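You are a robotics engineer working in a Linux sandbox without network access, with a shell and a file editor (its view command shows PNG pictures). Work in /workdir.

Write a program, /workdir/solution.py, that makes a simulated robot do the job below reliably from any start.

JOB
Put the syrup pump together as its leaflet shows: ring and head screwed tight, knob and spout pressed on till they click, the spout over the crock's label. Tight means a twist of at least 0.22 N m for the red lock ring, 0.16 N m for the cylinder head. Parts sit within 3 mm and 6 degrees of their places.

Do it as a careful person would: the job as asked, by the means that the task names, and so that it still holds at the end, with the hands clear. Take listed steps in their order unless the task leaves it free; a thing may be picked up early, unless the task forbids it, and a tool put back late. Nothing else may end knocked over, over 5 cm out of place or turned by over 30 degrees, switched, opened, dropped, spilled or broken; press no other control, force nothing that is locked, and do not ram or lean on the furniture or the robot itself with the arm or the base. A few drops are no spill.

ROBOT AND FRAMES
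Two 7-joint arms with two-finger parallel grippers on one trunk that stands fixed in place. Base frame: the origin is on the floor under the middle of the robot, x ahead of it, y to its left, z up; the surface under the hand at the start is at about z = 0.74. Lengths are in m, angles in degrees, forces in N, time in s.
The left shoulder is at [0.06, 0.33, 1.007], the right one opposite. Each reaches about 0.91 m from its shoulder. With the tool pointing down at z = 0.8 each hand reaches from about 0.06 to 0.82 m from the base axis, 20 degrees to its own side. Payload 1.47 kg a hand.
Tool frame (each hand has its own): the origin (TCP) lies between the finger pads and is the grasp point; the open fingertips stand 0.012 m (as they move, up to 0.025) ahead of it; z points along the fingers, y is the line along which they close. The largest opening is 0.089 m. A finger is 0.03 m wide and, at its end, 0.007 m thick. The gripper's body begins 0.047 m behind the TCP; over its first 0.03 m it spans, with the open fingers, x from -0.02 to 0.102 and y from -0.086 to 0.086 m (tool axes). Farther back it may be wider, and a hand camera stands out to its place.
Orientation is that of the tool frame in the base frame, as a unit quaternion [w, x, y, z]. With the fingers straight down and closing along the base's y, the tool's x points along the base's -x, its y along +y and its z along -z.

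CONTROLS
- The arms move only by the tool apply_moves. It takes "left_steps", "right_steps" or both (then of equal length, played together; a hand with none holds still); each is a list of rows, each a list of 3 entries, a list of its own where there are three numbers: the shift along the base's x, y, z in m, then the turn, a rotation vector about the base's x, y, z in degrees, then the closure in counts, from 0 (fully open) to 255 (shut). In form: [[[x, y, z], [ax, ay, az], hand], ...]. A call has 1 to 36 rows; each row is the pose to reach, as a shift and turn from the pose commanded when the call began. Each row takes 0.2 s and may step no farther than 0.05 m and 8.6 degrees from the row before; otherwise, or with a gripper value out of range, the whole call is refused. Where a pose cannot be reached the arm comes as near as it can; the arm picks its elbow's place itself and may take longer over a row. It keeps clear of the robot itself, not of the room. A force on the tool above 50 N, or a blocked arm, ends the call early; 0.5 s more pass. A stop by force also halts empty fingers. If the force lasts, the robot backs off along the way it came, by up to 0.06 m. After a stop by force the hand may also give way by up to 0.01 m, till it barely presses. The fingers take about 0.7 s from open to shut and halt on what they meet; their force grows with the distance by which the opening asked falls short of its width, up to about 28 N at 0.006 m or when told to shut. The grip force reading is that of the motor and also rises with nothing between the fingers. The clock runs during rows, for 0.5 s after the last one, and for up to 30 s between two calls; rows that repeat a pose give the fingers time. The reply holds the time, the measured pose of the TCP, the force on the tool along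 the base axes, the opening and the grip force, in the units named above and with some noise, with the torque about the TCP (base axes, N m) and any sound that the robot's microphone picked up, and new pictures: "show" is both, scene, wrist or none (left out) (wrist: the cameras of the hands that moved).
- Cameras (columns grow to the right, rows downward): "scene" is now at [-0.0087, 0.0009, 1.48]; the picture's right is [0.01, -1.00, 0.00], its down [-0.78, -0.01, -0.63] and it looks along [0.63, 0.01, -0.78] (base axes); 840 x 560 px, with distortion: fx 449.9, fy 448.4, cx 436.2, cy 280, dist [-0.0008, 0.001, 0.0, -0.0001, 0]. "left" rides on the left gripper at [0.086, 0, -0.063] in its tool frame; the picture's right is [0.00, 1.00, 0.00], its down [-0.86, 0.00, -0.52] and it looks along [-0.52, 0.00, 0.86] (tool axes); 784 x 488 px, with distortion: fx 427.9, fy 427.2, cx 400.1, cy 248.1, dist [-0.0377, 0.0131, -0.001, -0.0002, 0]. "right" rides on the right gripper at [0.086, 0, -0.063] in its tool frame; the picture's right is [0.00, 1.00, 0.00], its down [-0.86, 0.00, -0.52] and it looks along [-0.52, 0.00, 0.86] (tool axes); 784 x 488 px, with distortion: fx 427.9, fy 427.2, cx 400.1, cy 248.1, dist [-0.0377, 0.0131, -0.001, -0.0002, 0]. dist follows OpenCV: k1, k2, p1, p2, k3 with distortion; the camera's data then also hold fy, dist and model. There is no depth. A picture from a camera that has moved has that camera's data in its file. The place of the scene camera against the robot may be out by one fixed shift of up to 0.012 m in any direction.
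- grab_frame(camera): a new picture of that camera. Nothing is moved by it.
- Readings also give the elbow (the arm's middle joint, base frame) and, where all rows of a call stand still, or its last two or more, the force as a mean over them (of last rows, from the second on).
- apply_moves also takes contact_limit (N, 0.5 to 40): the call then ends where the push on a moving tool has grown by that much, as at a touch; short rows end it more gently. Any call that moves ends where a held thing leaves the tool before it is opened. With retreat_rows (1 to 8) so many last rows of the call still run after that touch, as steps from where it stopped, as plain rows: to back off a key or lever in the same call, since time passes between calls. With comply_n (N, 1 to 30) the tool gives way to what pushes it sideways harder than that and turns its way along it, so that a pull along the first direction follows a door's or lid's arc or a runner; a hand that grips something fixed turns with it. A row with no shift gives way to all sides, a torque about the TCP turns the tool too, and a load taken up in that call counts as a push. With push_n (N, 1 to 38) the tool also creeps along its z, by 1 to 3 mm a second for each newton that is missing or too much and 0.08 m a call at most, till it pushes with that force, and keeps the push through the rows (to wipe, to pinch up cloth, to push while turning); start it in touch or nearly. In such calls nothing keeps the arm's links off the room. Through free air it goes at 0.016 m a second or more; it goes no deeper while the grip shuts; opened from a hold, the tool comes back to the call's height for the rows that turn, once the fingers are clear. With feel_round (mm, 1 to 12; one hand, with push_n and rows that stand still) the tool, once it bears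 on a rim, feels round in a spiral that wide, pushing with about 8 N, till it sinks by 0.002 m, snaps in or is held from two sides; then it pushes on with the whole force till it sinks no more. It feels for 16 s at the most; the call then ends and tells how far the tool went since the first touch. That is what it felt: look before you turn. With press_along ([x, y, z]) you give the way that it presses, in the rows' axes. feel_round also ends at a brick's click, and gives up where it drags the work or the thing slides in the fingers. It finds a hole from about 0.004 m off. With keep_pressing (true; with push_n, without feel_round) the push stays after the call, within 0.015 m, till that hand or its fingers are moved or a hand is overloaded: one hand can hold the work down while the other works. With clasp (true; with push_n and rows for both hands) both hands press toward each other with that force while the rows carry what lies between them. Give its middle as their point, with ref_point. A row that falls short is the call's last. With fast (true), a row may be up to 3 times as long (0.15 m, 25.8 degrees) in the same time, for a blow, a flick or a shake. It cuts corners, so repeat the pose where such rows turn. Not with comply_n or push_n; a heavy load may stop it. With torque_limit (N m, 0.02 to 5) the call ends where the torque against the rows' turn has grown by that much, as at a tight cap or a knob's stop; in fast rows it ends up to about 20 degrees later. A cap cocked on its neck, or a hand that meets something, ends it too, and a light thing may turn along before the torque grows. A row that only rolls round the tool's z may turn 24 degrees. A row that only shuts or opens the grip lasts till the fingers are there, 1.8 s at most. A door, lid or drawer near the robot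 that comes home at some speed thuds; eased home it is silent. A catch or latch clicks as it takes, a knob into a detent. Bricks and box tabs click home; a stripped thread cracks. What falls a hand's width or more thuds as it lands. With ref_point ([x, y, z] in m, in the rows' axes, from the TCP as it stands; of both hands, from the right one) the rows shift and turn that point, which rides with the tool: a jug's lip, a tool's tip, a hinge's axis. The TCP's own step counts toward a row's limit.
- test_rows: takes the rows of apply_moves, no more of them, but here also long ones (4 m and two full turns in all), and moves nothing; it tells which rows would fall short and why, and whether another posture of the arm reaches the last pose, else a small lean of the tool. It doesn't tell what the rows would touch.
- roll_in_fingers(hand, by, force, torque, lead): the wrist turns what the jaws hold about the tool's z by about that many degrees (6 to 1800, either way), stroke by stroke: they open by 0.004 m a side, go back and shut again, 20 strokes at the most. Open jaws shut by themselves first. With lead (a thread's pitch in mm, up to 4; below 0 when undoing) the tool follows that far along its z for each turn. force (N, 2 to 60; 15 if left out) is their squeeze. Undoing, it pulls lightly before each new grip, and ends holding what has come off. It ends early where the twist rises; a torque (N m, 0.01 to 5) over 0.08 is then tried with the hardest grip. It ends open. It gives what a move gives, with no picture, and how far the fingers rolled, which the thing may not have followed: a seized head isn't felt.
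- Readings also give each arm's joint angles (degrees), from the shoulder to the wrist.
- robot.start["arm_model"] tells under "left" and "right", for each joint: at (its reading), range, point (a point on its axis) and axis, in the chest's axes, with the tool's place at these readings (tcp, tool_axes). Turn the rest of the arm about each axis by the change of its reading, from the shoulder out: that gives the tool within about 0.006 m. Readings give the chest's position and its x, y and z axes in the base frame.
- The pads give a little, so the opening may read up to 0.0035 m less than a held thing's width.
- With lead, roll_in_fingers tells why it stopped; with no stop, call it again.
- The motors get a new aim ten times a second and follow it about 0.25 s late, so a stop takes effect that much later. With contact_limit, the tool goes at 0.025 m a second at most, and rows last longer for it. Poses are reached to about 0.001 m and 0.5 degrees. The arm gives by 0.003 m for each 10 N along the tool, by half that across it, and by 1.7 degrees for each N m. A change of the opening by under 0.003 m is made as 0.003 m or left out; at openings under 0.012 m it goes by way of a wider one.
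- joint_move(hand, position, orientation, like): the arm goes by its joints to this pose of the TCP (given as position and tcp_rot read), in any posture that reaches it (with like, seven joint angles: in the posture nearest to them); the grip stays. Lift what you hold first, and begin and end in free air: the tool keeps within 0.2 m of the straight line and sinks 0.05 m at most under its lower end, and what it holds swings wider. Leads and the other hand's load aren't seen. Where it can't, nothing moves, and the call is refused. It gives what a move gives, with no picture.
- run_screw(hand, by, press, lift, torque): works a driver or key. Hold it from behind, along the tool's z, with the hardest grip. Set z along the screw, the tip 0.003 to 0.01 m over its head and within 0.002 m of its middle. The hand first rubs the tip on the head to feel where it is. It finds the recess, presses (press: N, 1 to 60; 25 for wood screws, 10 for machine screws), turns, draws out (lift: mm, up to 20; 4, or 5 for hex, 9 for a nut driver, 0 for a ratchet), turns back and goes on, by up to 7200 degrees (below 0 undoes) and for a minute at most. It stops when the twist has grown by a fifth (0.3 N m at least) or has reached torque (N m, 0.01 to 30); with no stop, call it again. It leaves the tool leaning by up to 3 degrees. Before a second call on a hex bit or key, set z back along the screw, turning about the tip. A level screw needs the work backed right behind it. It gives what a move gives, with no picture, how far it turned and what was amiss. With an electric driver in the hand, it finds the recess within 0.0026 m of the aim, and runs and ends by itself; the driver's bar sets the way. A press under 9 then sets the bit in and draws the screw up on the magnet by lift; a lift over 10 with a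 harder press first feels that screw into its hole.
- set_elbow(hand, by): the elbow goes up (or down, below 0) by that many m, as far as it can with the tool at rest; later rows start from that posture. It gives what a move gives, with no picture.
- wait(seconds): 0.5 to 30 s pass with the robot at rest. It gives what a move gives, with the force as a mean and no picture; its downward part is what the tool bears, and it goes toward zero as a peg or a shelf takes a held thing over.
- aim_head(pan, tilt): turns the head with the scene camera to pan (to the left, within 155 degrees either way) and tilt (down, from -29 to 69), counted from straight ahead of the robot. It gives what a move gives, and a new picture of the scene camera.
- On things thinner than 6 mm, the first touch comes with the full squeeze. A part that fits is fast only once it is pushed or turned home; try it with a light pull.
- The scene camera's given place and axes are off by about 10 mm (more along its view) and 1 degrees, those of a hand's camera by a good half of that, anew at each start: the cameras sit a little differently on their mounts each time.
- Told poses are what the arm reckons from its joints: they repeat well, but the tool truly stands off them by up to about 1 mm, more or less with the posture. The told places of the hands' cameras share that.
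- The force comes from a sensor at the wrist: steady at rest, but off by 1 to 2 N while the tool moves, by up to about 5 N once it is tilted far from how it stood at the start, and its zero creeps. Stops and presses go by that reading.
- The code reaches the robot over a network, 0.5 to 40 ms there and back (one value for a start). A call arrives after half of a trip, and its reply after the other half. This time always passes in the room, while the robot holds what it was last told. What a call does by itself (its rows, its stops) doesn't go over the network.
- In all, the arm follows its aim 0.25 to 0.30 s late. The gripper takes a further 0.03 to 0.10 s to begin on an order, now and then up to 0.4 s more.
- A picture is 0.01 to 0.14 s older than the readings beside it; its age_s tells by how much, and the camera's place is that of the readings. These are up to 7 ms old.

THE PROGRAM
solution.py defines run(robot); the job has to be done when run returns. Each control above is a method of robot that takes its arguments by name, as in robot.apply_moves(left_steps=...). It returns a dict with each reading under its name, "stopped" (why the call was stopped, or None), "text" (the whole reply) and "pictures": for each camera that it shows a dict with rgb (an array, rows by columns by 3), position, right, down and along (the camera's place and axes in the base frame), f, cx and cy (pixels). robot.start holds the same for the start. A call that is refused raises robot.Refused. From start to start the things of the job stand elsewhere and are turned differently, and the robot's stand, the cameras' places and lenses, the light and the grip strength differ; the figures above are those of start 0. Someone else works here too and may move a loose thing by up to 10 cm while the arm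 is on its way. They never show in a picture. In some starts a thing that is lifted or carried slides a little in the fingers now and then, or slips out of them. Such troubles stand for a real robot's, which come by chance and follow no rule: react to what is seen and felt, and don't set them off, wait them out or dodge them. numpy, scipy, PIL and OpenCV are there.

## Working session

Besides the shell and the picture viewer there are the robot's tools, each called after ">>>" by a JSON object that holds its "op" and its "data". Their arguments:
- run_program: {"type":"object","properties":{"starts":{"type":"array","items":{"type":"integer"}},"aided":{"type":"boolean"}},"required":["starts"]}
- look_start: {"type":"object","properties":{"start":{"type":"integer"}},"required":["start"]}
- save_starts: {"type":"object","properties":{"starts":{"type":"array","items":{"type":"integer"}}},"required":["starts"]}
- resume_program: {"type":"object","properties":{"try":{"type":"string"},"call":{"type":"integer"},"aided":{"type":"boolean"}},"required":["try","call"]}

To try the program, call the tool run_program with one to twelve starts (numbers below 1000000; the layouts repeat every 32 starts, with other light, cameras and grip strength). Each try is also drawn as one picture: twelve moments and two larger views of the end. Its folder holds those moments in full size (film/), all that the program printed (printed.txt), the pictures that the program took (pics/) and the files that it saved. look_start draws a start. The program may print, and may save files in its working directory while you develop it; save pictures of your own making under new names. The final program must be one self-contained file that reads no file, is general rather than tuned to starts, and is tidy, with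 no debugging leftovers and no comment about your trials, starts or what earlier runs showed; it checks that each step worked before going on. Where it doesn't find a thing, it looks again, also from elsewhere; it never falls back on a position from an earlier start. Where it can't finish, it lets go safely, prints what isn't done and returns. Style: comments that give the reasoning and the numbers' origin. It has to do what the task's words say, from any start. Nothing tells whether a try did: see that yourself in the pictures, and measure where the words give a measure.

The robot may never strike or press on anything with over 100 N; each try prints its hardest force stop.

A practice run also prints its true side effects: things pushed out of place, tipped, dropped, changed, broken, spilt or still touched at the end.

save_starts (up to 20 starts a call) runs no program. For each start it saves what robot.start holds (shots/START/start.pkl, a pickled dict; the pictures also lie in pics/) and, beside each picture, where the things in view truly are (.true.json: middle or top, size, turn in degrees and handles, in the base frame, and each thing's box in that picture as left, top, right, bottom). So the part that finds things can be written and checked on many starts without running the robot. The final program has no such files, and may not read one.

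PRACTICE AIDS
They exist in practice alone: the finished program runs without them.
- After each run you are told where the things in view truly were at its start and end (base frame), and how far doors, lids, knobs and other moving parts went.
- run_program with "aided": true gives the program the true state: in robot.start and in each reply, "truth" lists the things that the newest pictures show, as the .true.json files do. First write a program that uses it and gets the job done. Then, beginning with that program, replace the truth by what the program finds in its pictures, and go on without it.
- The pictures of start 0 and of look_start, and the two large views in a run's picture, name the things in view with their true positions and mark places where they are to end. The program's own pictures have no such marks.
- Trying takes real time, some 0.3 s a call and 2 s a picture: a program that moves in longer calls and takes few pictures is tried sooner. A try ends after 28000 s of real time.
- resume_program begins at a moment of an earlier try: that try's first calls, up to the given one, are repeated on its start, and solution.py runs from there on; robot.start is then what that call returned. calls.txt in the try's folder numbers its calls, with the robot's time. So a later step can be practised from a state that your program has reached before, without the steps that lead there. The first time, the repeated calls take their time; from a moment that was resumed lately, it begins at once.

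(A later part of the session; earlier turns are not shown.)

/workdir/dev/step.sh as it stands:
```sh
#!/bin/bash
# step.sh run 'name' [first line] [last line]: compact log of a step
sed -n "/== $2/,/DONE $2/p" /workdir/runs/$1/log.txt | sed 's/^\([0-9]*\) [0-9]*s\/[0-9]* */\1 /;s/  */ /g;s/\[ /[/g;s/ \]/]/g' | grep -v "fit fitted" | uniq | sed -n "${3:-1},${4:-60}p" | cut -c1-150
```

```bash
cd /workdir; cat src/55_arm.py src/60_grasp.py
```

```text
class Refusal(Trouble):
    """The robot refused a call, and nothing has moved."""


class Link:
    """The robot, with its latest readings, and whether the part at work has clicked home."""

    def __init__(self, robot):
        self.robot, self.readings, self.clicked = robot, dict(robot.start), False

    def call(self, control, **arguments):
        try:
            reply = getattr(self.robot, control)(**arguments)
        except self.robot.Refused as refusal:
            raise Refusal(f'{control} was refused: {refusal}') from refusal
        self.readings.update(reply)
        self.clicked |= any(sound in str(reply.get('heard')) for sound in ('snap', 'click'))
        return reply


class Arm:
    """One arm with its hand and camera, and the part that it holds."""

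    def __init__(self, link, side, bench):
        self.link, self.side, self.bench = link, side, bench
        start = link.readings
        chest = pose(np.transpose(start['chest axes']), start['chest position'])
        self.chain = Chain(start['arm_model'][side], chest)
        self.sign = np.sign(self.chain.shoulder[1])
        self.parking = pose(turn(Z, -60 * self.sign) @ DOWN, [0.3, 0.5 * self.sign, 1.08])
        self.told = inverse(self.tool) @ told_camera(start['pictures'][side])
        self.camera, self.grey = CAMERA, np.ones(3)  # as they are found to be
        self.opening = WIDEST  # as asked for
        self.held, self.hold = None, None  # a part, and its pose in the tool's frame

    def read(self, name):
        return np.array(self.link.readings[f'{self.side}_{name}'])

    @property
    def tool(self):
        rotation = Rotation.from_quat(self.read('tcp_rot'), scalar_first=True)
        return pose(rotation.as_matrix(), self.read('position'))

    @property
    def bulk(self):
        """Points on the hand and on what it holds, in the tool's frame."""
        points = hand_points(round(self.read('width') / MM))
        if self.held:
            skin = self.held.shape.skin
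            points = np.vstack([points, carry(self.hold, skin[::len(skin) // 800 + 1])])
        return points

    def effort(self, frames, relief):
        """A cost for each tool pose: low in an easy posture, infinite where there is none."""
        slack, costs = self.chain.slack(frames), np.full(len(frames), np.inf)
        within = slack > 4 * MM
        if not within.any():
            return costs
        joints, reached = self.chain.solve(frames[within])
        elbow, wrist = np.moveaxis(self.chain.forward(joints)[1][:, [3, 5]], 1, 0)
        # The forearm is about 0.1 m thick.
        forearm = np.linspace(wrist, elbow, 12, axis=1)[:, :, None] + 0.05 * (Ball.CIRCLE[::4] - Z)
        shortfalls = [(0.05 - slack[within]) / 0.022, (abs(joints[:, 6]) - 115) / 30,
                      (20 - self.chain.room(joints)) / 10, abs(joints[:, 4]) / 120,
                      (0.3 - norm(wrist[:, :2])) / 0.04,  # near the trunk, or the parked hand
                      (0.28 - norm(wrist[:, :2] - self.parking[:2, 3] * [1, -1])) / 0.05]
        costs[within] = (np.sum(np.maximum(shortfalls, 0) ** 2, 0) + np.where(reached, 0, np.inf)
                         + relief.crowding(forearm.reshape(len(joints), -1, 3)))
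        return costs

    def strain(self, frames):
        """The cost of tool poses for the arm and for the hand as it is now."""
        relief, flat = self.bench.relief(self.held), frames.reshape(-1, 4, 4)
        costs = self.effort(flat, relief) + relief.crowding(carry(raised(flat, -10), self.bulk))
        return costs.reshape(frames.shape[:-2])

    def act(self, control, **arguments):
        """Runs a control that moves. Gives whether a limit that was asked for ended it."""
        stopped = self.link.call(control, **arguments)['stopped'] or ''
        if self.held and ('left the tool' in stopped or self.read('width') < 3 * MM):
            part, self.held = self.held, None
            part.pose, part.hint, part.fallen = None, self.tool[:2, 3], True
            raise Trouble('it slipped out of the fingers')
        if stopped and not any(why in stopped for why in ('asked', 'on nothing', 'left the tool')):
            raise Trouble(stopped)
        return 'asked' in stopped

    def follow(self, frames, **options):
        """Moves through tool poses, a row for each. Gives whether a limit ended that.

        Rows count from the measured pose, so that errors don't add up, and there are few enough
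        in a call that it turns by less than half a turn.
        """
        closure = int(np.clip(255 * (1 - self.opening / WIDEST), 0, 255))
        for some in np.array_split(frames, (len(frames) + 19) // 20):
            shifts, turns = (some - self.tool)[:, :3, 3], swing(self.tool, some)
            rows = [[*row, closure] for row in zip(shifts.tolist(), turns.tolist())]
            if self.act('apply_moves', **{f'{self.side}_steps': rows}, **options):
                return True
        return False

    def move(self, goal, step=25, **options):
        """Moves straight to a tool pose, by so many mm a row."""
        return self.follow(line(self.tool, goal, step * MM), **options)

    def grip(self, opening):
        self.opening = opening
        self.follow(self.tool[None])

    def seize(self, width):
        """Shuts the fingers on something that is so many mm wide."""
        self.grip(0)
        if abs(self.read('width') / MM - width) > 3.5:
            raise Trouble("the fingers didn't close on it as they should")

    def touches(self, goal, limit=3, step=3):
        """Moves slowly toward a tool pose, and gives whether something stopped it. The force
        reading wavers on the move, so a stop only counts when a second try gets no farther.
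        """
        reached = None
        while self.move(goal, step, contact_limit=limit):
            if reached is not None and near(self.tool, reached, 1.5 * MM, 1):
                return True
            reached, step = self.tool, min(step, 1.5)
        return False

    def settle(self, goal, point):
        """Comes down to a tool pose so that a point of the tool's frame is just in its place.

        The arm ignores aims that change by under a millimetre, so the corrections ride on small
        steps down. Each takes out only a share of the error, as some of that is chance.
        """
        self.move(raised(goal, 4), 10)
        for height in (2, 0):
            error = carry(raised(goal, height), point) - carry(self.tool, point)
            self.move(shifted(self.tool, error * [0.6, 0.6, 1]))

    def push(self, force, free):
        """Presses down with a force, counted from the reading in free air, which stays until the
        hand eases off. The arm gives aslant, so the aim yields to the side force that has built up.
        """
        aside = (self.read('contact_force') - free) * [0.3, 0.3, 0] * MM
        self.follow(np.array([shifted(self.tool, aside)] * 8), press_along=[0, 0, -1],
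                    push_n=float(np.clip(force + free[2], 1, 38)))

    def ease(self, free):
        """Lifts the aim until the force reads as in free air. The arm gives 0.8 mm a newton."""
        for _ in range(5):
            load = (self.read('contact_force') - free)[2]
            if load < 2:
                break
            self.move(raised(self.tool, 0.7 * load), 8)

    def circle(self, axis, degrees, step=8, sink=0, **options):
        """Turns the hand about an upright axis while it sinks by some mm. Gives whether a limit
        ended that.
        """
        shares = np.linspace(0, 1, int(abs(degrees) / step) + 2)[1:]
        way = turned(self.tool, turn(Z, degrees * shares), axis)
        return self.follow(raised(way, -sink * shares), **options)

    def twist(self, axis):
        """The torque on the hand about an upright axis."""
        lever = self.tool[:3, 3] - axis
        return (self.read('torque') + np.cross(lever, self.read('contact_force')))[2]

    def drawn_in(self, frames, slack):
        """Tool poses, brought so much nearer to the shoulder that the arm keeps some slack."""
        for _ in range(3):
            inward = unit((self.chain.shoulder - carry(frames, -0.25 * Z)) * [1, 1, 0])
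            short = np.maximum(slack - self.chain.slack(frames), 0)
            frames = shifted(frames, short[..., None] * inward)
        return frames

    def rise(self, frame, height):
        """The way straight up from a tool pose, drawn in where the arm's reach gets short."""
        lift = max(height - frame[2, 3], 0) / MM
        way = raised(frame, np.linspace(0, lift, int(np.ceil(lift / 20)) + 1))
        return self.drawn_in(way, min(self.chain.slack(frame), 0.02))

    def swing_over(self, frame, joints, splits=3):
        """Goes to a tool pose by the joints. The robot refuses a way that bulges much; such a
        way is made in two halves, or straight if it is short.
        """
        orientation = Rotation.from_matrix(frame[:3, :3]).as_quat(scalar_first=True)
        try:
            self.act('joint_move', hand=self.side, position=frame[:3, 3].tolist(),
                     orientation=orientation.tolist(), like=joints.tolist())
        except Refusal:
            half = (self.read('joint angles') + joints) / 2
            if abs(joints - half).max() < 15 or not splits:
                self.move(frame)
            else:
                self.swing_over(self.chain.forward(half[None])[0][0], half, splits - 1)
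                self.swing_over(frame, joints, splits - 1)

    def go(self, goal):
        """Travels to a tool pose in free air, as low as is clear of what stands in the way.

        A short way is made by rows. A long one is made by the joints, which also unwinds the
        wrist and brings the arm back into its easy posture. There the robot picks the way itself
        and may sink by 50 mm on it, so that is done high over all of the pump's parts.
        """
        relief, bulk = self.bench.relief(self.held), self.bulk
        for height in (TABLE, *np.arange(0.86, 1.19, 0.04)):
            up, down = self.rise(self.tool, height), self.rise(goal, height)[::-1]
            first = self.chain.solve(up[-1:], self.read('joint angles'))[0][0]
            last = self.chain.solve(down[:1])[0][0]
            short = np.all(abs(last - first) < [25, 25, 25, 35, 50, 35, 125])
            across = np.vstack([up[-1:], line(up[-1], down[0], 10 * MM)])
            if short:
                crowding = relief.crowding(carry(across, bulk))
                if crowding.max() < 0.5 + crowding[[0, -1]].max():
                    break
            else:
                arc = self.chain.forward(np.linspace(first, last, 40))[0]
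                points = carry(raised(np.vstack([across[::2], arc]), -50), bulk)
                high = points[..., 2].min() > relief.heights.max()
                if high and not relief.crowding(points).any():
                    break
        if len(up) > 1:
            self.follow(up[1:])
        if short:
            self.move(down[0])
        else:
            self.swing_over(down[0], last)
        if len(down) > 1 and near(self.tool, down[0], 0.02, 5):
            self.follow(down[1:])
        if not near(self.tool, goal, 8 * MM, 4):
            raise Trouble("the arm didn't get there")

    def release(self):
        """Opens the fingers a little if they are (nearly) shut, and draws them clear."""
        self.held = None
        if self.opening < 0.016:
            self.grip(self.read('width') + GAPE * MM)
        self.move(self.tool @ pose(place=-35 * MM * Z), 10)
        self.follow(self.rise(self.tool, self.tool[2, 3] + 30 * MM))

    def park(self):
        if not near(self.tool, self.parking, 0.02, 10):
            self.go(self.parking)

    def shoot(self):
        """A picture and the opening in it. A picture is a little old, so the arm rests first."""
        self.act('wait', seconds=0.5)
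        picture = self.link.call('grab_frame', camera=self.side)['pictures'][self.side]
        return picture, float(self.read('width'))

    def view(self, picture, opening):
        tool = told_camera(picture) @ inverse(self.told)
        return View(picture, tool @ self.camera, tool, opening, self.grey)

    def look(self):
        return self.view(*self.shoot())

    def past_load(self, views):
        """The views with the held part blanked out."""
        if not self.held:
            return views
        return [masked([view], [(self.held.shape, view.tool @ self.hold)], 8)[0] for view in views]

    def clear_view(self):
        """Gets empty fingers out of the camera's way."""
        if not self.held and self.opening < WIDEST:
            self.grip(WIDEST)

    def look_from(self, eye, target):
        """A view of a target from a place, or from as near to it as the camera can be brought."""
        self.clear_view()
        higher, nearer = np.mgrid[0:0.11:0.05, 0:0.25:0.06].reshape(2, -1, 1)
        inward = unit((self.chain.shoulder - eye) * [1, 1, 0])
        eyes = eye + higher * unit(eye - target) + nearer * inward
        cameras = np.array([pose(turn_onto(Z, target - place), place) for place in eyes])
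        frames = cameras[:, None] @ pose(turn(Z, np.arange(0, 360, 30))) @ inverse(CAMERA)
        costs = (self.strain(frames) + 15 * higher + 80 * nearer + ((180 - lean(frames)) / 40) ** 2
                 + norm(swing(self.tool, frames.reshape(-1, 4, 4))).reshape(len(eyes), -1) / 150)
        self.go(cheapest(frames, costs))
        return self.look()

    def look_closely(self, frame, point):
        """Two views of a point from behind the tool pose that is going to work there.

        The arm's errors change with its posture, so the views differ from that pose by little
        more than a roll of the wrist. A hand that lies low is raised; one with a wide load stands
        aside, so that the camera sees past it.
        """
        self.clear_view()
        load = carry(self.hold, self.held.shape.skin)[:, 0].max() if self.held else 0
        upright = turn_vector(turn_onto(frame[:3, 2], -Z))
        rolls = pose(turn(Z, np.arange(-80, 81, 20)))
        options = list(product((0, 0.4, 0.8), (0.08, 0.11, 0.15, 0.2)))
        wanted = np.array([turned(frame, turn(upright, share), point) @ rolls
                           @ pose(place=[np.clip(0.02 - load, -0.04, 0), 0, -back])
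                           for share, back in options])
        frames = self.drawn_in(wanted, 0.02)
        strain = self.strain(frames) + (norm((frames - wanted)[..., :3, 3]) / 0.03) ** 2
        sweeps = sliding_window_view(strain, 5, axis=1).max(-1)
        costs = sweeps + (np.array(options) @ [3, 15])[:, None] + [0.6, 0.2, 0, 0.2, 0.6]
        views = []
        ends = cheapest(np.stack([frames[:, :5], frames[:, 4:]], 2), costs)
        for end in sorted(ends, key=lambda end: norm(swing(self.tool, end))):
            self.go(end)
            views.append(self.look())
        return views


# ---------------------------------------------------------------------------------------------
# Choosing an arm and a grasp
# ---------------------------------------------------------------------------------------------

@dataclass
class Plan:
    """How a part gets from one pose to another."""

    cost: float = np.inf
    arm: Arm = None
    start: np.ndarray = None  # a round part's frame is turned to suit the goal
    goal: np.ndarray = None
    grasp: np.ndarray = None  # the tool's pose in the part's frame
    grip: Grip = None

    @property
    def pick(self):
        return self.start @ self.grasp


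def grasps(grip, tilt):
    """Ways to lay the pads on a grip, as (cost, tool poses for all spins), the best first.

    The hand is tilted about the line along which it closes; above 0, its camera is on top. The
    contact lies some way in from the pad's lower side edge and from its end, as far as leaves
    the pad's lowest corner above the grip's floor. The pad is 30 mm wide.
    """
    rotations = turn(Y, tilt + 180 * (grip.floor > grip.height)) @ DOWN
    rotations = turn(Y, grip.tipped) @ turn(Z, grip.spins) @ rotations
    sin, cos = np.sin(np.radians(abs(tilt))), max(np.cos(np.radians(tilt)), 0.01)
    found = []
    for side in [6] * (abs(tilt) == 45) if grip.corner else (15, 10, 20, 6, 24, 3.5):
        deepest = (abs(grip.height - grip.floor) - side * sin) / cos
        for end in {min(depth, deepest) for depth in (12, 7, 3)} if deepest > 2.8 else ():
            on_pad = np.array([np.copysign(1, tilt) * (side - 15), 0, -end]) * MM
            on_pad[2] += fingertip(grip.width * MM)
            cost = ((side - 15) / 8) ** 2 + 6 / end
            found.append((cost, pose(rotations, grip.contact - rotations @ on_pad)))
    return sorted(found, key=lambda grasp: grasp[0])


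def awkwardness(frames):
    """What the attitudes of tool poses cost. The hand works best pointing down, with its fingers
    side by side, and never with its camera right underneath.
    """
    camera, askew = frames[:, 2, 0], abs(frames[:, 2, 1])
    costs = ((180 - lean(frames)) / 35) ** 2 + (askew / 0.2) ** 2
    return np.where((camera > -0.88) & (askew < 0.5) & (lean(frames) > 59), costs, np.inf)


class Planner:
    """Weighs all arms, tilts, spins and places on the pads for one part."""

    TILTS = sorted([*range(-60, 121, 15), -22, -7, 7, 22], key=abs)

    def __init__(self, arms, relief, failures):
        self.arms, self.relief, self.failures = arms, relief, failures

    def reaching(self, arm, frames, lift):
        """The cost of coming down onto tool poses. What has failed before costs more, above all
        with the same arm.
        """
        costs = arm.effort(np.vstack([frames, raised(frames, lift)]), self.relief)
        failed = sum((6 if by is arm else 4) * near(frames, frame, 0.03, 25)
                     for by, frame in self.failures)
        travel = norm(swing(arm.tool, frames)) / 400 + norm((frames - arm.tool)[:, :3, 3])
        return costs.reshape(2, -1).max(0) + failed + awkwardness(frames) + travel

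    def carrying(self, part, start, goal, ceiling=np.inf):
        """The best plan for taking a part from one pose to another, if any is under a ceiling."""
        best, itself = Plan(ceiling), Relief([(part.shape, start)])
        starts = [start, part.flipped(start, start[:3, 1])][:1 + part.two_ended]
        for tilt, frame, (rank, grip), arm in product(self.TILTS, starts, enumerate(part.grips),
                                                      self.arms):
            ways, spins = grasps(grip, tilt), np.array(grip.spins)
            if not ways:
                continue
            least = sum(awkwardness(end @ ways[0][1]).min() for end in (frame, goal))
            if rank / 2 + ways[0][0] + least >= best.cost:
                continue
            taking = self.reaching(arm, frame @ ways[0][1], 60)
            if np.isinf(taking).all():
                continue
            giving = self.reaching(arm, goal @ ways[0][1], part.entry - part.loose + 30)
            hand, gaping = (hand_points(grip.width + gap, grip.width + GAPE) for gap in (0, GAPE))
            # A round part may be put down at another spin than it was taken at.
            respin = abs(wrapped(spins[:, None] - spins)) / 400
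            respin[respin > 0] += 0 if part.round else np.inf
            # Weight that hangs beside the grip turns a part more easily about the closing line.
            respin += abs(grip.at[0] * np.cos(np.radians(spins))) / 40
            for cost, family in ways:
                if rank / 2 + cost + taking.min() + giving.min() >= best.cost:
                    break
                picks, places = frame @ family, goal @ family
                take = taking + self.relief.crowding(carry(picks, hand))
                if not grip.corner:
                    take[np.isinf(itself.crowding(carry(picks, gaping)))] = np.inf
                give = giving + self.relief.crowding(carry(places, hand))
                totals = rank / 2 + cost + take[:, None] + give + respin
                i, j = np.unravel_index(np.argmin(totals), totals.shape)
                if totals[i, j] < best.cost:
                    best = Plan(totals[i, j], arm, picks[i] @ inverse(family[j]), goal, family[j],
                                grip)
        return best

    def bearing(self, grip, frame):
        """The best plan for laying the fingers on a thing that stays where it is, with room to
        turn the hand by 30 degrees either way if the grip allows any spin.
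        """
        best, hand = Plan(), hand_points(grip.width, grip.width + GAPE)
        for tilt, arm in product(self.TILTS, self.arms):
            for cost, family in grasps(grip, tilt)[:2]:
                totals = (cost + self.reaching(arm, frame @ family, 40)
                          + self.relief.crowding(carry(frame @ family, hand)))
                if grip.spins == Grip.spins:
                    totals = ndimage.maximum_filter1d(totals, 5, mode='wrap')
                if totals.min() < best.cost:
                    best = Plan(totals.min(), arm, frame, frame, cheapest(family, totals), grip)
        return best
```

```bash
cd /workdir; cat src/40_bench.py src/28_hand.py
```

```text
# ---------------------------------------------------------------------------------------------
# What is known of the bench and of the things on it
# ---------------------------------------------------------------------------------------------

TALLEST = TABLE + 0.28  # nothing on the bench stands higher than the leaflet
# Matches: what only the right thing gives, what others seldom give, and the least that it gives.
SURE, LIKELY, FAINT = 0.38, 0.29, 0.2


class Trouble(Exception):
    """Something didn't work; the step may be tried again."""


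def cheapest(options, costs):
    if np.isinf(costs).all():
        raise Trouble('the arm finds no room there')
    return options[np.unravel_index(np.argmin(costs), costs.shape)]


@dataclass
class Grip:
    """Where the pads take a part, in mm in its frame."""

    width: float
    height: float  # of the contact on the gripped axis
    floor: float  # the height that the fingers mustn't pass; if greater, they come from the foot
    at: tuple = (0, 0)  # where that axis stands
    spins: tuple = tuple(range(0, 360, 15))  # of the hand about it; at 90 it closes along x
    corner: bool = False  # whether one finger only has room for a corner, in a small hole
    tipped: float = 0  # degrees by which all this is turned about the part's y

    @property
    def contact(self):
        return turn(Y, self.tipped) @ [*self.at, self.height] * MM


@dataclass(eq=False)
class Part:
    """A thing on the bench. Its heights on the pump are in mm above the pump body's foot."""

    name: str
    shape: Shape
    colour: tuple
    grips: list = ()  # the best first
    x: float = CYLINDER_X  # where its axis stands on the pump body
    entry: float = MOUTH  # height of its foot where it first has to fit
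    loose: float = 0  # ... where it rests before it is fastened, or is let go to drop in
    home: float = 0  # ... in the end
    torque: float = None  # N m that it has to be screwed tight with
    push: Grip = None  # how the fingers bear on it, if it is a push fit
    rubs: float = 0  # N that it may take to slide it in
    clicks: bool = False
    rests: tuple = (0,)  # leans in which it rests on a flat top
    leans: tuple = ()  # further ones, against something
    halfway: tuple = ()  # further ones in which it is put down, on its way to being turned over
    round: bool = True
    two_ended: bool = False  # either end may go down
    sealed: bool = False  # whether it wears the blue seal
    sketch: Shape = None  # what is searched for, if not its shape
    pose: np.ndarray = None  # while it lies on the bench
    hint: tuple = (0.55, 0)  # where it is looked for first if it gets lost
    not_at: tuple = ()  # places where it was thought to be, and a close look didn't show it
    fallen: bool = False

    @cached_property
    def attitudes(self):
        """Rotations for each lean, in steps that move no point by more than 8 mm."""
        found = []
        for tilt in self.rests + self.leans:
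            radius = self.shape.reach * (np.sin(np.radians(abs(tilt))) if self.round else 1)
            count = 2 * int(np.pi * radius / (8 * MM) + 0.5) or 1
            found.append(turn(Z, np.arange(count) * 360 / count) @ turn(X, tilt))
        return np.concatenate(found)

    @property
    def middle(self):
        return carry(self.pose, self.shape.middle)

    @property
    def drops(self):
        """Whether its place lies deeper in a tube than the fingers can follow."""
        return self.loose - self.home > 10

    def seat(self, height):
        """Its pose in the crock's frame, at a height."""
        return pose(place=np.array([self.x, 0, CROCK_FLOOR + height]) * MM)

    def flipped(self, frame, axis):
        return turned(frame, turn(axis, 180), carry(frame, self.shape.middle))

    def with_lean(self, frame, degrees):
        """A pose tipped about the part's middle until it has a given lean."""
        axis = unit(np.cross(Z, frame[:3, 2]) + 1e-9 * X)
        return turned(frame, turn(axis, degrees - lean(frame)), carry(frame, self.shape.middle))

    def tidied(self, frame):
        """The same pose, with a round part's y axis level and a two-ended one's foot down."""
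        if self.two_ended and lean(frame) > 90:
            frame = self.flipped(frame, frame[:3, 0])
        if self.round:
            up = frame[:3, 2]
            level = unit(np.cross(Z, up) + 1e-6 * Y)
            frame = pose(np.c_[np.cross(level, up), level, up], frame[:3, 3])
        return frame

    def measure(self, guess, views, reach):
        """The part's pose near a guess, and how well it matches the views in edges and colour.

        A round part that has fallen may lie upside down, and looks much the same then.
        """
        guesses = [guess]
        if self.fallen and self.round and not self.two_ended:
            guesses.append(self.flipped(guess, guess[:3, 0]))
        return max((self.fitted(one, views, reach) for one in guesses), key=lambda one: one[1])

    def fitted(self, guess, views, reach):
        """A lean is hard to see exactly, so one in which the part rests wins if it fits as well."""
        tilt = 6 if self.fallen or len(self.rests + self.leans) > 1 else 0.02
        rise = reach / 2 if self.grips else 0.2  # what is never lifted stands on the table
        slack = tilt, tilt, 5, reach / 2, reach / 2, rise
        frame, match = fit(self.shape, guess, views, slack, reach)
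        rest = min(np.abs(self.rests), key=lambda degrees: abs(degrees - lean(frame)))
        if tilt > 1 and abs(rest - lean(frame)) < 8:
            resting = self.with_lean(frame, rest)
            resting = fit(self.shape, resting, views, (0.02, 0.02, 2, 2, 2, 2), 2)
            if resting[1] > 0.88 * match:
                frame, match = resting
        if self.sketch:  # a thin wire's edges are about a fifth less clear than a solid part's
            match = np.sqrt(match * fit(self.sketch, frame, views, [1] * 6, 1)[1]) / 0.8
        return self.tidied(frame), match * self.evidence(frame, views)

    def evidence(self, frame, views, others=()):
        """Less than 1 where the part lacks its colour, or its seal where that faces a view."""
        hits = [1]
        for view in views:
            points, coloured = carry(frame, self.shape.sparse), view.coloured(self.colour)
            if self.sealed:
                facing = Ball.CIRCLE @ unit(carry(inverse(frame), view.eye)) > 0.6
                points = carry(frame, SEAL[facing])
                coloured = cv2.dilate(view.coloured(BLUE), disc(2))
            points = points[view.sees(points, [(self.shape, frame), *others])]
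            hits.extend(view.at(coloured, view.project(points)))
        return min(1, 0.2 + 1.6 * np.mean(hits))

    def shown(self, frame, views):
        """Less than 1 unless two of the views show most of the part."""
        seen = sum(view.sees(carry(frame, self.shape.sparse)) for view in views) / len(views[:2])
        return min(1, 1.3 * np.minimum(seen, 1).mean())


def cover_side(frame, views):
    """The cover's plate looks the same from both sides: only its fin tells which one is up."""
    up, down = sorted([frame, frame @ pose(turn(X, 180), 2 * MM * Z)], key=lean)
    return up if fit(FIN, up, views, [1] * 6, 2)[1] > 0.7 * FAINT else down


def masked(views, things, margin):
    """Copies of views in which some (shape, pose) are blanked out."""
    copies = [copy(view) for view in views]
    for view in copies:
        view.open = view.open.copy()
        for shape, frame in things:
            for solid in shape.solids:
                view.blind(carry(frame, solid.hull), margin)
    return copies


class Relief:
    """The heights of everything on the bench, to keep a hand clear of it."""

    LOW, CELL, SIZE = np.array([0, -0.8]), 2 * MM, (560, 800)
    MARGINS = np.array([1, 4, 8, 16]) * MM
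    COSTS = np.array([np.inf, 5, 1.5, 0.4, 0])  # by how many of the margins are kept

    def __init__(self, things, strangers=np.zeros(SIZE, np.float32), on_top=None):
        """Things are (shape, pose). Under the one on top, e.g. on a peg, nothing is in the way."""
        heights = np.full(self.SIZE, TABLE, np.float32)
        for shape, frame in things:
            points = carry(frame, shape.skin)
            np.maximum.at(heights.reshape(-1), self.cells(points), points[:, 2].astype(np.float32))
        self.heights = cv2.morphologyEx(heights, cv2.MORPH_CLOSE, np.ones((3, 3), np.uint8))
        if on_top:
            covered = Relief([on_top]).heights > TABLE + MM
            self.heights[covered] = np.minimum(self.heights[covered], TABLE + BOARD_TOP * MM)
        self.widened = [cv2.dilate(self.heights, disc(m / self.CELL + 0.5)) for m in self.MARGINS]
        self.strangers, self.wariness = strangers, 10

    def cells(self, points):
        index = ((points[..., :2] - self.LOW) / self.CELL + 0.5).astype(int)
        return np.ravel_multi_index(np.moveaxis(index, -1, 0), self.SIZE, mode='clip')

    def under(self, points):
        return self.heights.take(self.cells(points))

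    def crowding(self, points):
        """A cost for each set of points: 0 in free air, more the nearer it is to something, and
        infinite at a touch. Its lowest points, the fingertips, may pass closely over a top.
        """
        cells, z = self.cells(points), points[..., 2]
        over_lowest = (z - z.min(-1, keepdims=True)) / 2
        kept = sum(np.all(z - heights.take(cells) > np.minimum(margin, over_lowest) + MM, -1)
                   for heights, margin in zip(self.widened, self.MARGINS))
        doubtful = np.mean(z < self.strangers.take(cells), -1)
        return self.COSTS[kept] + self.wariness * np.sqrt(doubtful)

    def bears(self, points, play):
        """Whether each set of points rests on something and sinks into nothing, within a play."""
        cells, z = self.cells(points), points[..., 2]
        support = np.maximum(self.widened[2], self.strangers).take(cells)
        sunk = np.mean(z < self.heights.take(cells) - play, -1)
        return (sunk < 0.1) & np.any(z < support + play, -1)

    def room(self, points):
        """How far bare table reaches all round these points."""
        bare = (self.heights < TABLE + MM) & (self.strangers == 0)
        return ndimage.distance_transform_edt(bare).take(self.cells(points)) * self.CELL

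    def free_spot(self, radius):
        """A place in easy reach with bare table all round it: rather aside than far ahead."""
        places = np.argwhere(np.ones(self.SIZE)) * self.CELL + self.LOW
        remote = norm((places - [0.45, 0]) * [0.1, 0.05])
        best = np.argmax(np.minimum(self.room(places), radius) - remote)
        return np.r_[places[best], TABLE]


def strange_heights(views, things):
    """How high things that aren't the pump's may stand, in Relief's cells; 0 on bare table.

    In a view, bare table is what can be reached from round the known things without crossing an
    edge. Anything may stand on a place up to the level at which a view sees bare table, or a
    known thing, right through it.
    """
    known = np.uint8(Relief(things).heights[::2, ::2] > TABLE + MM)
    points = np.argwhere(np.ones(known.shape)) * 2 * Relief.CELL + Relief.LOW
    points = np.c_[points, np.full(len(points), TABLE)]
    beside = points[(cv2.dilate(known, disc(5)) > known).ravel()]
    open_air = []
    for view, rest in zip(views, masked(views, things, 6)):
        plain = np.uint8(norm(np.hypot(*view.gradient)) < 2.5 * view.grain + 3)
        plain = cv2.erode(cv2.medianBlur(plain, 3), disc(2))
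        _, patches = cv2.connectedComponents(plain & rest.open)
        votes = np.bincount(view.at(patches, view.project(beside)), minlength=patches.max() + 1)
        bare = np.uint8((votes >= 25)[patches] & (patches > 0) | (rest.open < view.open))
        open_air.append(cv2.erode(cv2.dilate(bare, disc(7)), disc(3)) & view.open)
    heights, rising = np.zeros(len(points), np.float32), np.arange(len(points))
    for z in np.arange(4 * MM, TALLEST - TABLE, 8 * MM):
        rising = rising[~np.any([view.at(image, view.project(points[rising] + z * Z))
                                 for view, image in zip(views, open_air)], 0)]
        heights[rising] = TABLE + z + 4 * MM
    heights = heights.reshape(known.shape)
    # Up to the table's edge there is only air; that and the rim are no place to put things.
    heights[:np.argmax(np.mean(heights == 0, 1) > 0.15) + 2] = TABLE
    return np.kron(heights, np.ones((2, 2), np.float32))


class Bench:
    """The pump's parts in the order of the leaflet, and where everything was last seen."""

    def __init__(self):
        self.crock = Part('crock', CROCK, BROWN, round=False)
        self.board = Part('drying board', BOARD, GREEN, round=False)
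        # The pads lie on the spout's cap, on both legs of its bend or, only to get it out of a
        # tight spot, above and below its level run.
        by_cap = Grip(30, 11, -8, spins=(0, 90, 180, 270))
        by_tube = Grip(12, 40, 30, (8, 0), (0, 180))
        by_run = [Grip(12, 38 * way, 38 * way - 24, (-48.5 * way, 0), (75, 90, 105, 255, 270, 285),
                       tipped=90 * way) for way in (1, -1)]
        # A cover that lies upside down is taken between its small hole and its raised end. Stood
        # on its edge a little past the upright, it then drops over by itself.
        by_hole = Grip(28, -1, 8.3, (72.5, 0), (90, 270), corner=True)
        self.parts = [
            Part('pump body', BODY, GREY, [Grip(38, 114, 98, (CYLINDER_X, 0))], x=0, entry=94,
                 halfway=(101, -101), round=False),
            Part('cover', COVER, GREY, [Grip(8, 11, 4, (FIN_X, 0), (90, 270)), by_hole], x=0,
                 loose=94, home=94, halfway=(70, -70), round=False),
            Part('lock ring', RING, RED, [Grip(55, 7, 2)], loose=103, home=97, torque=0.22,
                 leans=(15,), two_ended=True),
            Part('small ball', SMALL_BALL, YELLOW, [Grip(13, 6.35, 1.8)], RISER_X, entry=129.5,
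                 loose=129.5, home=106.6),
            Part('large ball', LARGE_BALL, BLUE, [Grip(19, 9.5, 3)], loose=MOUTH, home=15.5),
            Part('spring', SPRING, GREY, [Grip(28, 57, 44)], loose=88, home=24, rests=(0, 90),
                 leans=(15, 30, 45, 60, 75), two_ended=True, sketch=WIRE),
            Part('plunger', PLUNGER, ANY, [Grip(12, height, 42) for height in (62, 74, 86)],
                 loose=94, home=94, push=Grip(0, 99.5, 95), rubs=9, sealed=True, rests=(0, 97),
                 leans=tuple(range(11, 90, 11))),
            Part('cylinder head', HEAD, GREY, [Grip(50, 11, 6.5), Grip(50, 5, 16)],
                 entry=ROD_TOP - 14, loose=123, home=117, torque=0.16, leans=(15,), halfway=(90,)),
            *[Part('collar', COLLAR, ORANGE, [Grip(26, 7, 2)], entry=ROD_TOP, loose=height,
                   home=height, rests=(0, 90), leans=(30,), two_ended=True)
              for height in (134, 146)],
            Part('knob', KNOB, BLACK, [Grip(40, 17, -6), Grip(40, 15, 26)], entry=ROD_TOP,
                 loose=178.5, home=177, push=Grip(0, 31.5, 27), rubs=7, clicks=True,
                 rests=(0, 53, 90, 180)),
            Part('spout', SPOUT, GREY, [by_cap, by_tube, *by_run], RISER_X, loose=114, home=111,
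                 push=replace(by_tube, at=(11, 0)), clicks=True, rests=(108, -108), leans=(0,),
                 round=False)]
        self.body, self.cover, self.plunger, self.head, self.spout = (
            self.parts[i] for i in (0, 1, 6, 7, 11))
        self.things = [self.crock, self.board] + self.parts
        self.levels = {}  # the parts that are on the pump, with the heights of their feet
        self.strangers = np.zeros(Relief.SIZE, np.float32)
        self.label = -X  # the way that the crock's label faces

    def standing(self, *without):
        """Shape and pose of everything whose place is known."""
        return [(thing.shape, thing.pose) for thing in self.things
                if thing.pose is not None and thing not in without]

    def relief(self, *without):
        return Relief(self.standing(*without), self.strangers)

    def pump(self, *without):
        """The shape of the crock with what is on it."""
        return Shape(*CROCK.solids, *[Placed(solid, part.seat(level)[:3, 3])
                                      for part, level in self.levels.items() if part not in without
                                      for solid in part.shape.solids])

    def placed(self, part, level=None):
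        """A part's pose on the pump, at a level or where it is now."""
        if part is self.crock:
            return part.pose
        return self.crock.pose @ part.seat(self.levels[part] if level is None else level)

    def round_about(self, part):
        """The relief that a hand has to keep clear of when it reaches for a part on the pump."""
        pump = [] if part is self.crock else [(self.pump(part), self.crock.pose)]
        return Relief(self.standing(self.crock) + pump, self.strangers)

    def mount(self, part, level):
        """Notes that a part is on the pump, or (without a level) that it isn't after all."""
        if level is None:
            del self.levels[part]
        else:
            part.pose, part.hint, self.levels[part] = None, self.crock.pose[:2, 3], level
        self.crock.shape, self.crock.colour = self.pump(), ANY if self.levels else BROWN

    def put(self, thing, frame):
        """Notes where a thing lies. Heights are seen less well than places, so a thing that is
        seen near the table or the board's top is taken to lie on it.
        """
        if thing is self.crock:  # its ends differ only by the label, which stays on its side
            facing = heading(frame) + 180 * (frame[:3, 0] @ self.label < 0)
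            frame = pose(turn(Z, facing), [*frame[:2, 3], TABLE])
            self.label = frame[:3, 0]
        gaps = carry(frame, thing.shape.skin)[:, 2].min() - TABLE - np.array([0, BOARD_TOP * MM])
        gap = min(gaps, key=abs)
        thing.pose = shifted(frame, -gap * Z) if gap < 4 * MM else frame
        thing.hint = thing.middle[:2]

    def find(self, thing, groups, low, high, freely=False):
        """The best (pose, match) for a thing between two corners, away from all known things.

        The two arms reckon their places a little differently, so each one's views are a group.
        """
        known, relief = self.standing(thing, self.board, self.cover), self.relief(thing)
        if freely:  # it may lie on the crock too, but isn't one of the small parts that are there
            known = self.standing(thing, self.board, self.cover, self.crock)
            known += [(part.shape, self.placed(part)) for part in list(self.levels)[2:]]
        ground = Relief([(top.shape, top.pose) for top in (self.board, self.cover)
                         if top is not thing and top.pose is not None])
        # Foreign things that are wider than any small part are rich in chance matches.
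        clutter = cv2.morphologyEx(np.uint8(self.strangers > TABLE + MM), cv2.MORPH_OPEN,
                                   disc(32 * MM / Relief.CELL))

        def odds(places):
            doubts = sum(norm(places[..., :2] - place) < 0.04 for place in thing.not_at)
            return 0.7 ** (doubts + clutter.take(ground.cells(places)) * (not thing.sealed))

        guesses = [(*guess, views) for views in (masked(group, known, 3) for group in groups)
                   for guess in (search_freely(thing, views, relief.bears, low, high) if freely else
                                 search(thing, views, ground.under, odds, low, high))]
        guesses = sorted(guesses, key=lambda guess: -guess[0])[:12]
        # The votes tell a place better than an attitude: more of these are tried at the best ones.
        trials = [(poses[0], views) for _, poses, views in guesses]
        trials += [(guess, views) for _, poses, views in guesses[:2 * (len(thing.rests) > 1)]
                   for guess in poses[1:25]]
        found = [(None, 0)]
        for guess, views in trials:
            middle = carry(guess, thing.shape.middle)
            views = sorted(views, key=lambda view: norm(view.eye - middle) - view.sees(middle))[:3]
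            # What isn't round looks much the same when it is turned end for end.
            for end in [guess] if thing.round else [guess, thing.flipped(guess, Z)]:
                frame, match = thing.measure(end, views, 7)
                if not thing.fallen or relief.bears(carry(frame, thing.shape.sparse), 7 * MM):
                    found.append((frame, match * odds(middle) * thing.shown(frame, views)))
            if len(found) > 4 and max(match for _, match in found) > SURE:
                break
        frame, match = max(found, key=lambda one: one[1])
        if match and thing is self.cover and thing.fallen:
            frame = cover_side(frame, views)
        return frame, match

    def find_all(self, groups):
        """Finds the large things first; the table round them tells where the others can be."""
        for things in (self.things[:4], self.things[4:]):
            for thing in things:
                frame, match = self.find(thing, groups, (0.2, -0.5), (0.95, 0.58))
                if match > LIKELY:
                    self.put(thing, frame)
                elif match:
                    thing.hint = frame[:2, 3]
            self.strangers = strange_heights(sum(groups, []), self.standing())


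# ---------------------------------------------------------------------------------------------
# The hand, in its tool frame (figures from the robot's description, the rest measured on it)
# ---------------------------------------------------------------------------------------------

WIDEST = 0.0889
GAPE = 10  # mm that the fingers stand wider than a part that they take or leave
CAMERA = pose(turn(Y, -31) @ turn(Z, 90), [0.086, 0, -0.063])  # its nominal place


def fingertip(opening):
    """How far the fingertips stand ahead of the TCP: they swing on 55 mm links."""
    return np.sqrt(0.055 ** 2 - (opening / 2 - 0.009) ** 2) - 0.030


def finger_boxes(opening):
    """Both fingers as boxes (low, high): the thin end, the shank, the knuckle and the link."""
    one = np.array([[[-16, 0, -19], [16, 7, 0]], [[-16, 0, -37], [16, 14, -19]],
                    [[-14, 2, -65], [14, 28, -37]], [[-8, 10, -95], [8, 51, -65]]])
    one = one * MM + [0, opening / 2, fingertip(opening)]
    return np.vstack([one, np.sort(one * [1, -1, 1], axis=1)])


def hand_boxes(opening):
    """The fingers, the palm, the body with its motor, the camera on its arm, and the wrist."""
    rest = [[[-25, -52, -82], [25, 52, -47]], [[-30, -50, -120], [30, 50, -82]],
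            [[-38, -50, -150], [38, 50, -120]], [[-56, -20, -121], [-25, 20, -83]],
            [[66, -16, -90], [106, 16, -60]], [[30, -8, -120], [90, 8, -80]],
            [[-42, -42, -290], [42, 42, -150]]]
    return np.vstack([finger_boxes(opening), np.array(rest) * MM])


def box_corners(box):
    return np.stack(np.meshgrid(*box.T), -1).reshape(-1, 3)


@lru_cache(16)
def hand_points(*openings):
    """Points on the hand's skin at these openings (mm), closer together toward the fingertips."""
    points = []
    for low, high in np.vstack([hand_boxes(opening * MM) for opening in openings]):
        step = np.interp(-high[2], [0, 0.06, 0.15], [7, 12, 20]) * MM
        grid = np.stack(np.meshgrid(*[np.linspace(a, b, int((b - a) / step) + 2)
                                      for a, b in zip(low, high)]), -1).reshape(-1, 3)
        points.append(grid[np.any((grid == low) | (grid == high), 1)])
    return np.unique(np.vstack(points), axis=0)
```

```bash
cd /workdir; ls runs | tail -14; cat dev/s.sh; dev/s.sh 039_start132 plunger 1 70
```

```text
037_start113
038_start113
039_start119
039_start124
039_start125
039_start126
039_start128
039_start129
039_start132
039_start133
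039_start134
039_start135
039_start136
039_start145
#!/bin/bash
# s.sh run name first last: as step.sh, with only the last of each run of plans
/workdir/dev/step.sh $1 "$2" 1 2000 | awk '/ plan /{p=$0; next} {if(p!=""){print p; p=""} print}' | grep -v "find crock\|evidence 1.00\|still_there\|fit check_hold" | sed -n "${3:-1},${4:-40}p"
393 == plunger
393 plan w12 1.3 left pad[-0. 0. 13.] pick hd16 ln7 place hd-74 ln7
401 measure plunger m0.53 [0.514 -0.166 0.795] hd-133.8 ln0.0 err[-0.6 -0.4 0.1] true hd-87 ln0
401 plan w12 1.3 left pad[-0. -0. 13.] pick hd16 ln7 place hd-14 ln7
406 touches take False [0.1 0.1 0.1] [0. -0.9 -0.3]
408 taken w 0.0116 28.5
415 hold [0.644 0.069 1.004] hd140.9 ln4.9 err[-0.6 -1.5 1.7] true hd-157 ln5
415 measure crock m0.39 [0.614 0.066 0.79] hd-179.8 ln0.0 err[1.5 -1.1 -0.1] true hd-179 ln0
417 touches aim False [-0.7 0.8 0.1] [0. -0.3 -1.]
419 hold [0.653 0.067 0.932] hd-180.0 ln0.5 err[-0.1 -1.4 1.4] true hd-118 ln1
419 fit opening_for m0.51 [0. 0. -0.4] [0.1 -0.3 -0.3]
424 touches feel_into True [0.7 0.3 11.4] [0.4 -0.1 0.1]
427 hold [0.653 0.066 0.926] hd-179.7 ln1.1 err[-0.4 -1.1 2.3] true hd-119 ln2
431 touches feel_into False [0.5 0.2 9.9] [-3.6 1.3 5.9]
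433 touches put_on True [3.5 -0.8 17.2] [-0.7 0.1 -1.6]
443 measure crock m0.36 [0.614 0.066 0.79] hd-179.0 ln0.0 err[0.6 -1. -0.3] true hd-179 ln0
443 fit sight m0.13 [0.2 0.2 0.] [0.8 -0.3 0.4]
454 find plunger m0.17 [0.697 -0.135 0.791] hd105.8 ln46.1 err[37.7 -200.7 -97.7] true hd-119 ln7
465 find plunger m0.22 [0.693 -0.146 0.788] hd104.4 ln40.7 err[34.3 -212.2 -101.5] true hd-119 ln7
476 find plunger m0.29 [0.725 -0.15 0.788] hd52.4 ln45.9 err[65.6 -216.3 -100.6] true hd-119 ln7
489 find plunger m0.16 [0.47 -0.171 0.77] hd104.4 ln68.1 err[-188.5 -236.6 -118.9] true hd-119 ln7
502 find plunger m0.21 [0.65 0.503 0.788] hd-103.7 ln19.8 err[-9. 437. -100.7] true hd-119 ln7
515 find plunger m0.24 [0.682 0.497 0.781] hd-30.0 ln42.4 err[22.8 430.8 -108.] true hd-119 ln7
531 find plunger m0.27 [0.7 -0.181 0.797] hd-147.2 ln8.4 err[40.7 -247.5 -92.4] true hd-119 ln7
549 find plunger m0.20 [0.386 0.541 0.762] hd-94.6 ln78.8 err[-273.3 474.7 -127.3] true hd-119 ln7
565 find plunger m0.30 [0.719 -0.179 0.79] hd-22.8 ln23.7 err[59.8 -245. -98.8] true hd-119 ln7
580 find plunger m0.24 [0.594 -0.445 0.788] hd-167.5 ln26.6 err[-65.4 -511. -100.7] true hd-119 ln7
580 TROUBLE plunger it isn't on the pump @ assemble inspect
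591 == plunger
591 plan w12 2.2 right pad[-0. 0. 13.] pick hd-23 ln6 place hd-14 ln30
597 measure plunger m0.26 [0.72 -0.179 0.789] hd-17.7 ln25.1 err[61.4 -245.3 -99.5] true hd-119 ln7
597 find plunger m0.29 [0.719 -0.173 0.792] hd4.4 ln21.5 err[60.1 -238.7 -97.5] true hd-119 ln7
597 plan w12 2.1 right pad[-0. 0. 13.] pick hd-18 ln5 place hd46 ln30
602 touches take False [0.7 -0.3 -0.6] [0.1 -0.6 -0.4]
603 TROUBLE plunger the fingers didn't close on it as they should @ assemble take seize
617 == plunger
617 plan w12 3.9 right pad[0. -0. 13.] pick hd162 ln5 place hd-104 ln30
624 measure plunger m0.05 [0.719 -0.179 0.788] hd-20.3 ln25.1 err[59.8 -244.9 -100.8] true hd-119 ln7
624 find plunger m0.26 [0.695 -0.161 0.789] hd125.1 ln26.0 err[35.8 -227.2 -99.8] true hd-119 ln7
634 find plunger m0.22 [0.879 0.032 0.787] hd-90.3 ln15.4 err[220. -33.5 -102.1] true hd-119 ln7
643 find plunger m0.20 [0.745 -0.397 0.784] hd69.5 ln46.7 err[86.2 -463.1 -105.2] true hd-119 ln7
652 find plunger m0.19 [0.567 -0.234 0.746] hd-179.3 ln97.0 err[-92.3 -299.8 -143.] true hd-119 ln7
661 find plunger m0.22 [0.886 0.21 0.789] hd-78.5 ln20.4 err[227. 144.3 -99.8] true hd-119 ln7
670 find plunger m0.21 [0.699 -0.139 0.795] hd92.4 ln37.4 err[39.9 -204.5 -94.2] true hd-119 ln7
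685 find plunger m0.23 [0.593 -0.444 0.789] hd-169.1 ln26.6 err[-66.5 -510. -99.5] true hd-119 ln7
698 find plunger m0.17 [0.397 -0.153 0.752] hd-90.1 ln97.0 err[-261.8 -219.4 -136.7] true hd-119 ln7
712 find plunger m0.22 [0.682 0.498 0.781] hd-27.9 ln41.3 err[22.6 432.1 -107.9] true hd-119 ln7
721 find plunger m0.22 [0.655 0.515 0.783] hd-90.3 ln43.6 err[-3.6 449.3 -106.4] true hd-119 ln7
734 find plunger m0.16 [0.398 0.348 0.762] hd90.3 ln87.9 err[-261.4 282.3 -126.6] true hd-119 ln7
734 plan w12 5.5 right pad[5. -0. 18.] pick hd11 ln3 place hd-104 ln30
745 measure plunger m0.08 [0.592 -0.444 0.79] hd-159.5 ln22.5 err[-67.1 -509.5 -99.3] true hd-119 ln7
745 find plunger m0.21 [0.507 -0.531 0.782] hd22.8 ln41.6 err[-152.1 -596.8 -107.1] true hd-119 ln7
756 find plunger m0.20 [0.488 -0.604 0.786] hd14.0 ln15.0 err[-171. -670.1 -102.8] true hd-119 ln7
765 find plunger m0.18 [0.699 -0.183 0.795] hd-138.8 ln11.4 err[39.9 -249. -93.6] true hd-119 ln7
774 find plunger m0.19 [0.74 -0.395 0.78] hd73.0 ln49.6 err[80.6 -460.5 -108.6] true hd-119 ln7
789 find plunger m0.22 [0.593 -0.383 0.789] hd-160.4 ln27.4 err[-65.7 -449.4 -100.1] true hd-119 ln7
800 find plunger m0.19 [0.699 -0.141 0.793] hd91.3 ln35.9 err[39.6 -207.4 -96.2] true hd-119 ln7
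809 find plunger m0.23 [0.88 0.204 0.786] hd-101.3 ln30.1 err[221.4 138.2 -103.5] true hd-119 ln7
823 find plunger m0.12 [0.455 -0.087 0.771] hd104.4 ln66.9 err[-204.4 -152.7 -118.2] true hd-119 ln7
837 find plunger m0.23 [0.71 0.476 0.786] hd-157.0 ln31.8 err[50.8 410.2 -102.9] true hd-119 ln7
846 find plunger m0.23 [0.688 0.512 0.784] hd-32.9 ln42.1 err[28.8 445.8 -105.2] true hd-119 ln7
859 find plunger m0.17 [0.398 0.268 0.761] hd-90.5 ln87.9 err[-261.3 201.5 -127.6] true hd-119 ln7
859 plan w12 12.5 left pad[-5. 0. 18.] pick hd10 ln8 place hd-134 ln30
867 measure plunger m0.06 [0.711 0.475 0.785] hd-158.7 ln32.4 err[52. 408.6 -103.8] true hd-119 ln7
867 find plunger m0.21 [0.678 0.509 0.789] hd-9.3 ln29.4 err[18.6 443.1 -100.4] true hd-119 ln7
876 find plunger m0.22 [0.666 0.537 0.783] hd-70.2 ln32.2 err[7.2 471.2 -106.4] true hd-119 ln7
885 find plunger m0.21 [0.745 0.519 0.787] hd-92.8 ln35.9 err[86.5 452.7 -101.9] true hd-119 ln7
894 find plunger m0.24 [0.65 0.511 0.787] hd-97.0 ln27.2 err[-9.3 444.7 -101.5] true hd-119 ln7
907 find plunger m0.18 [0.398 0.267 0.762] hd-90.2 ln89.4 err[-261.1 200.6 -127.2] true hd-119 ln7
916 find plunger m0.22 [1.023 0.222 0.783] hd-133.9 ln44.5 err[364. 155.9 -106.1] true hd-119 ln7
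```

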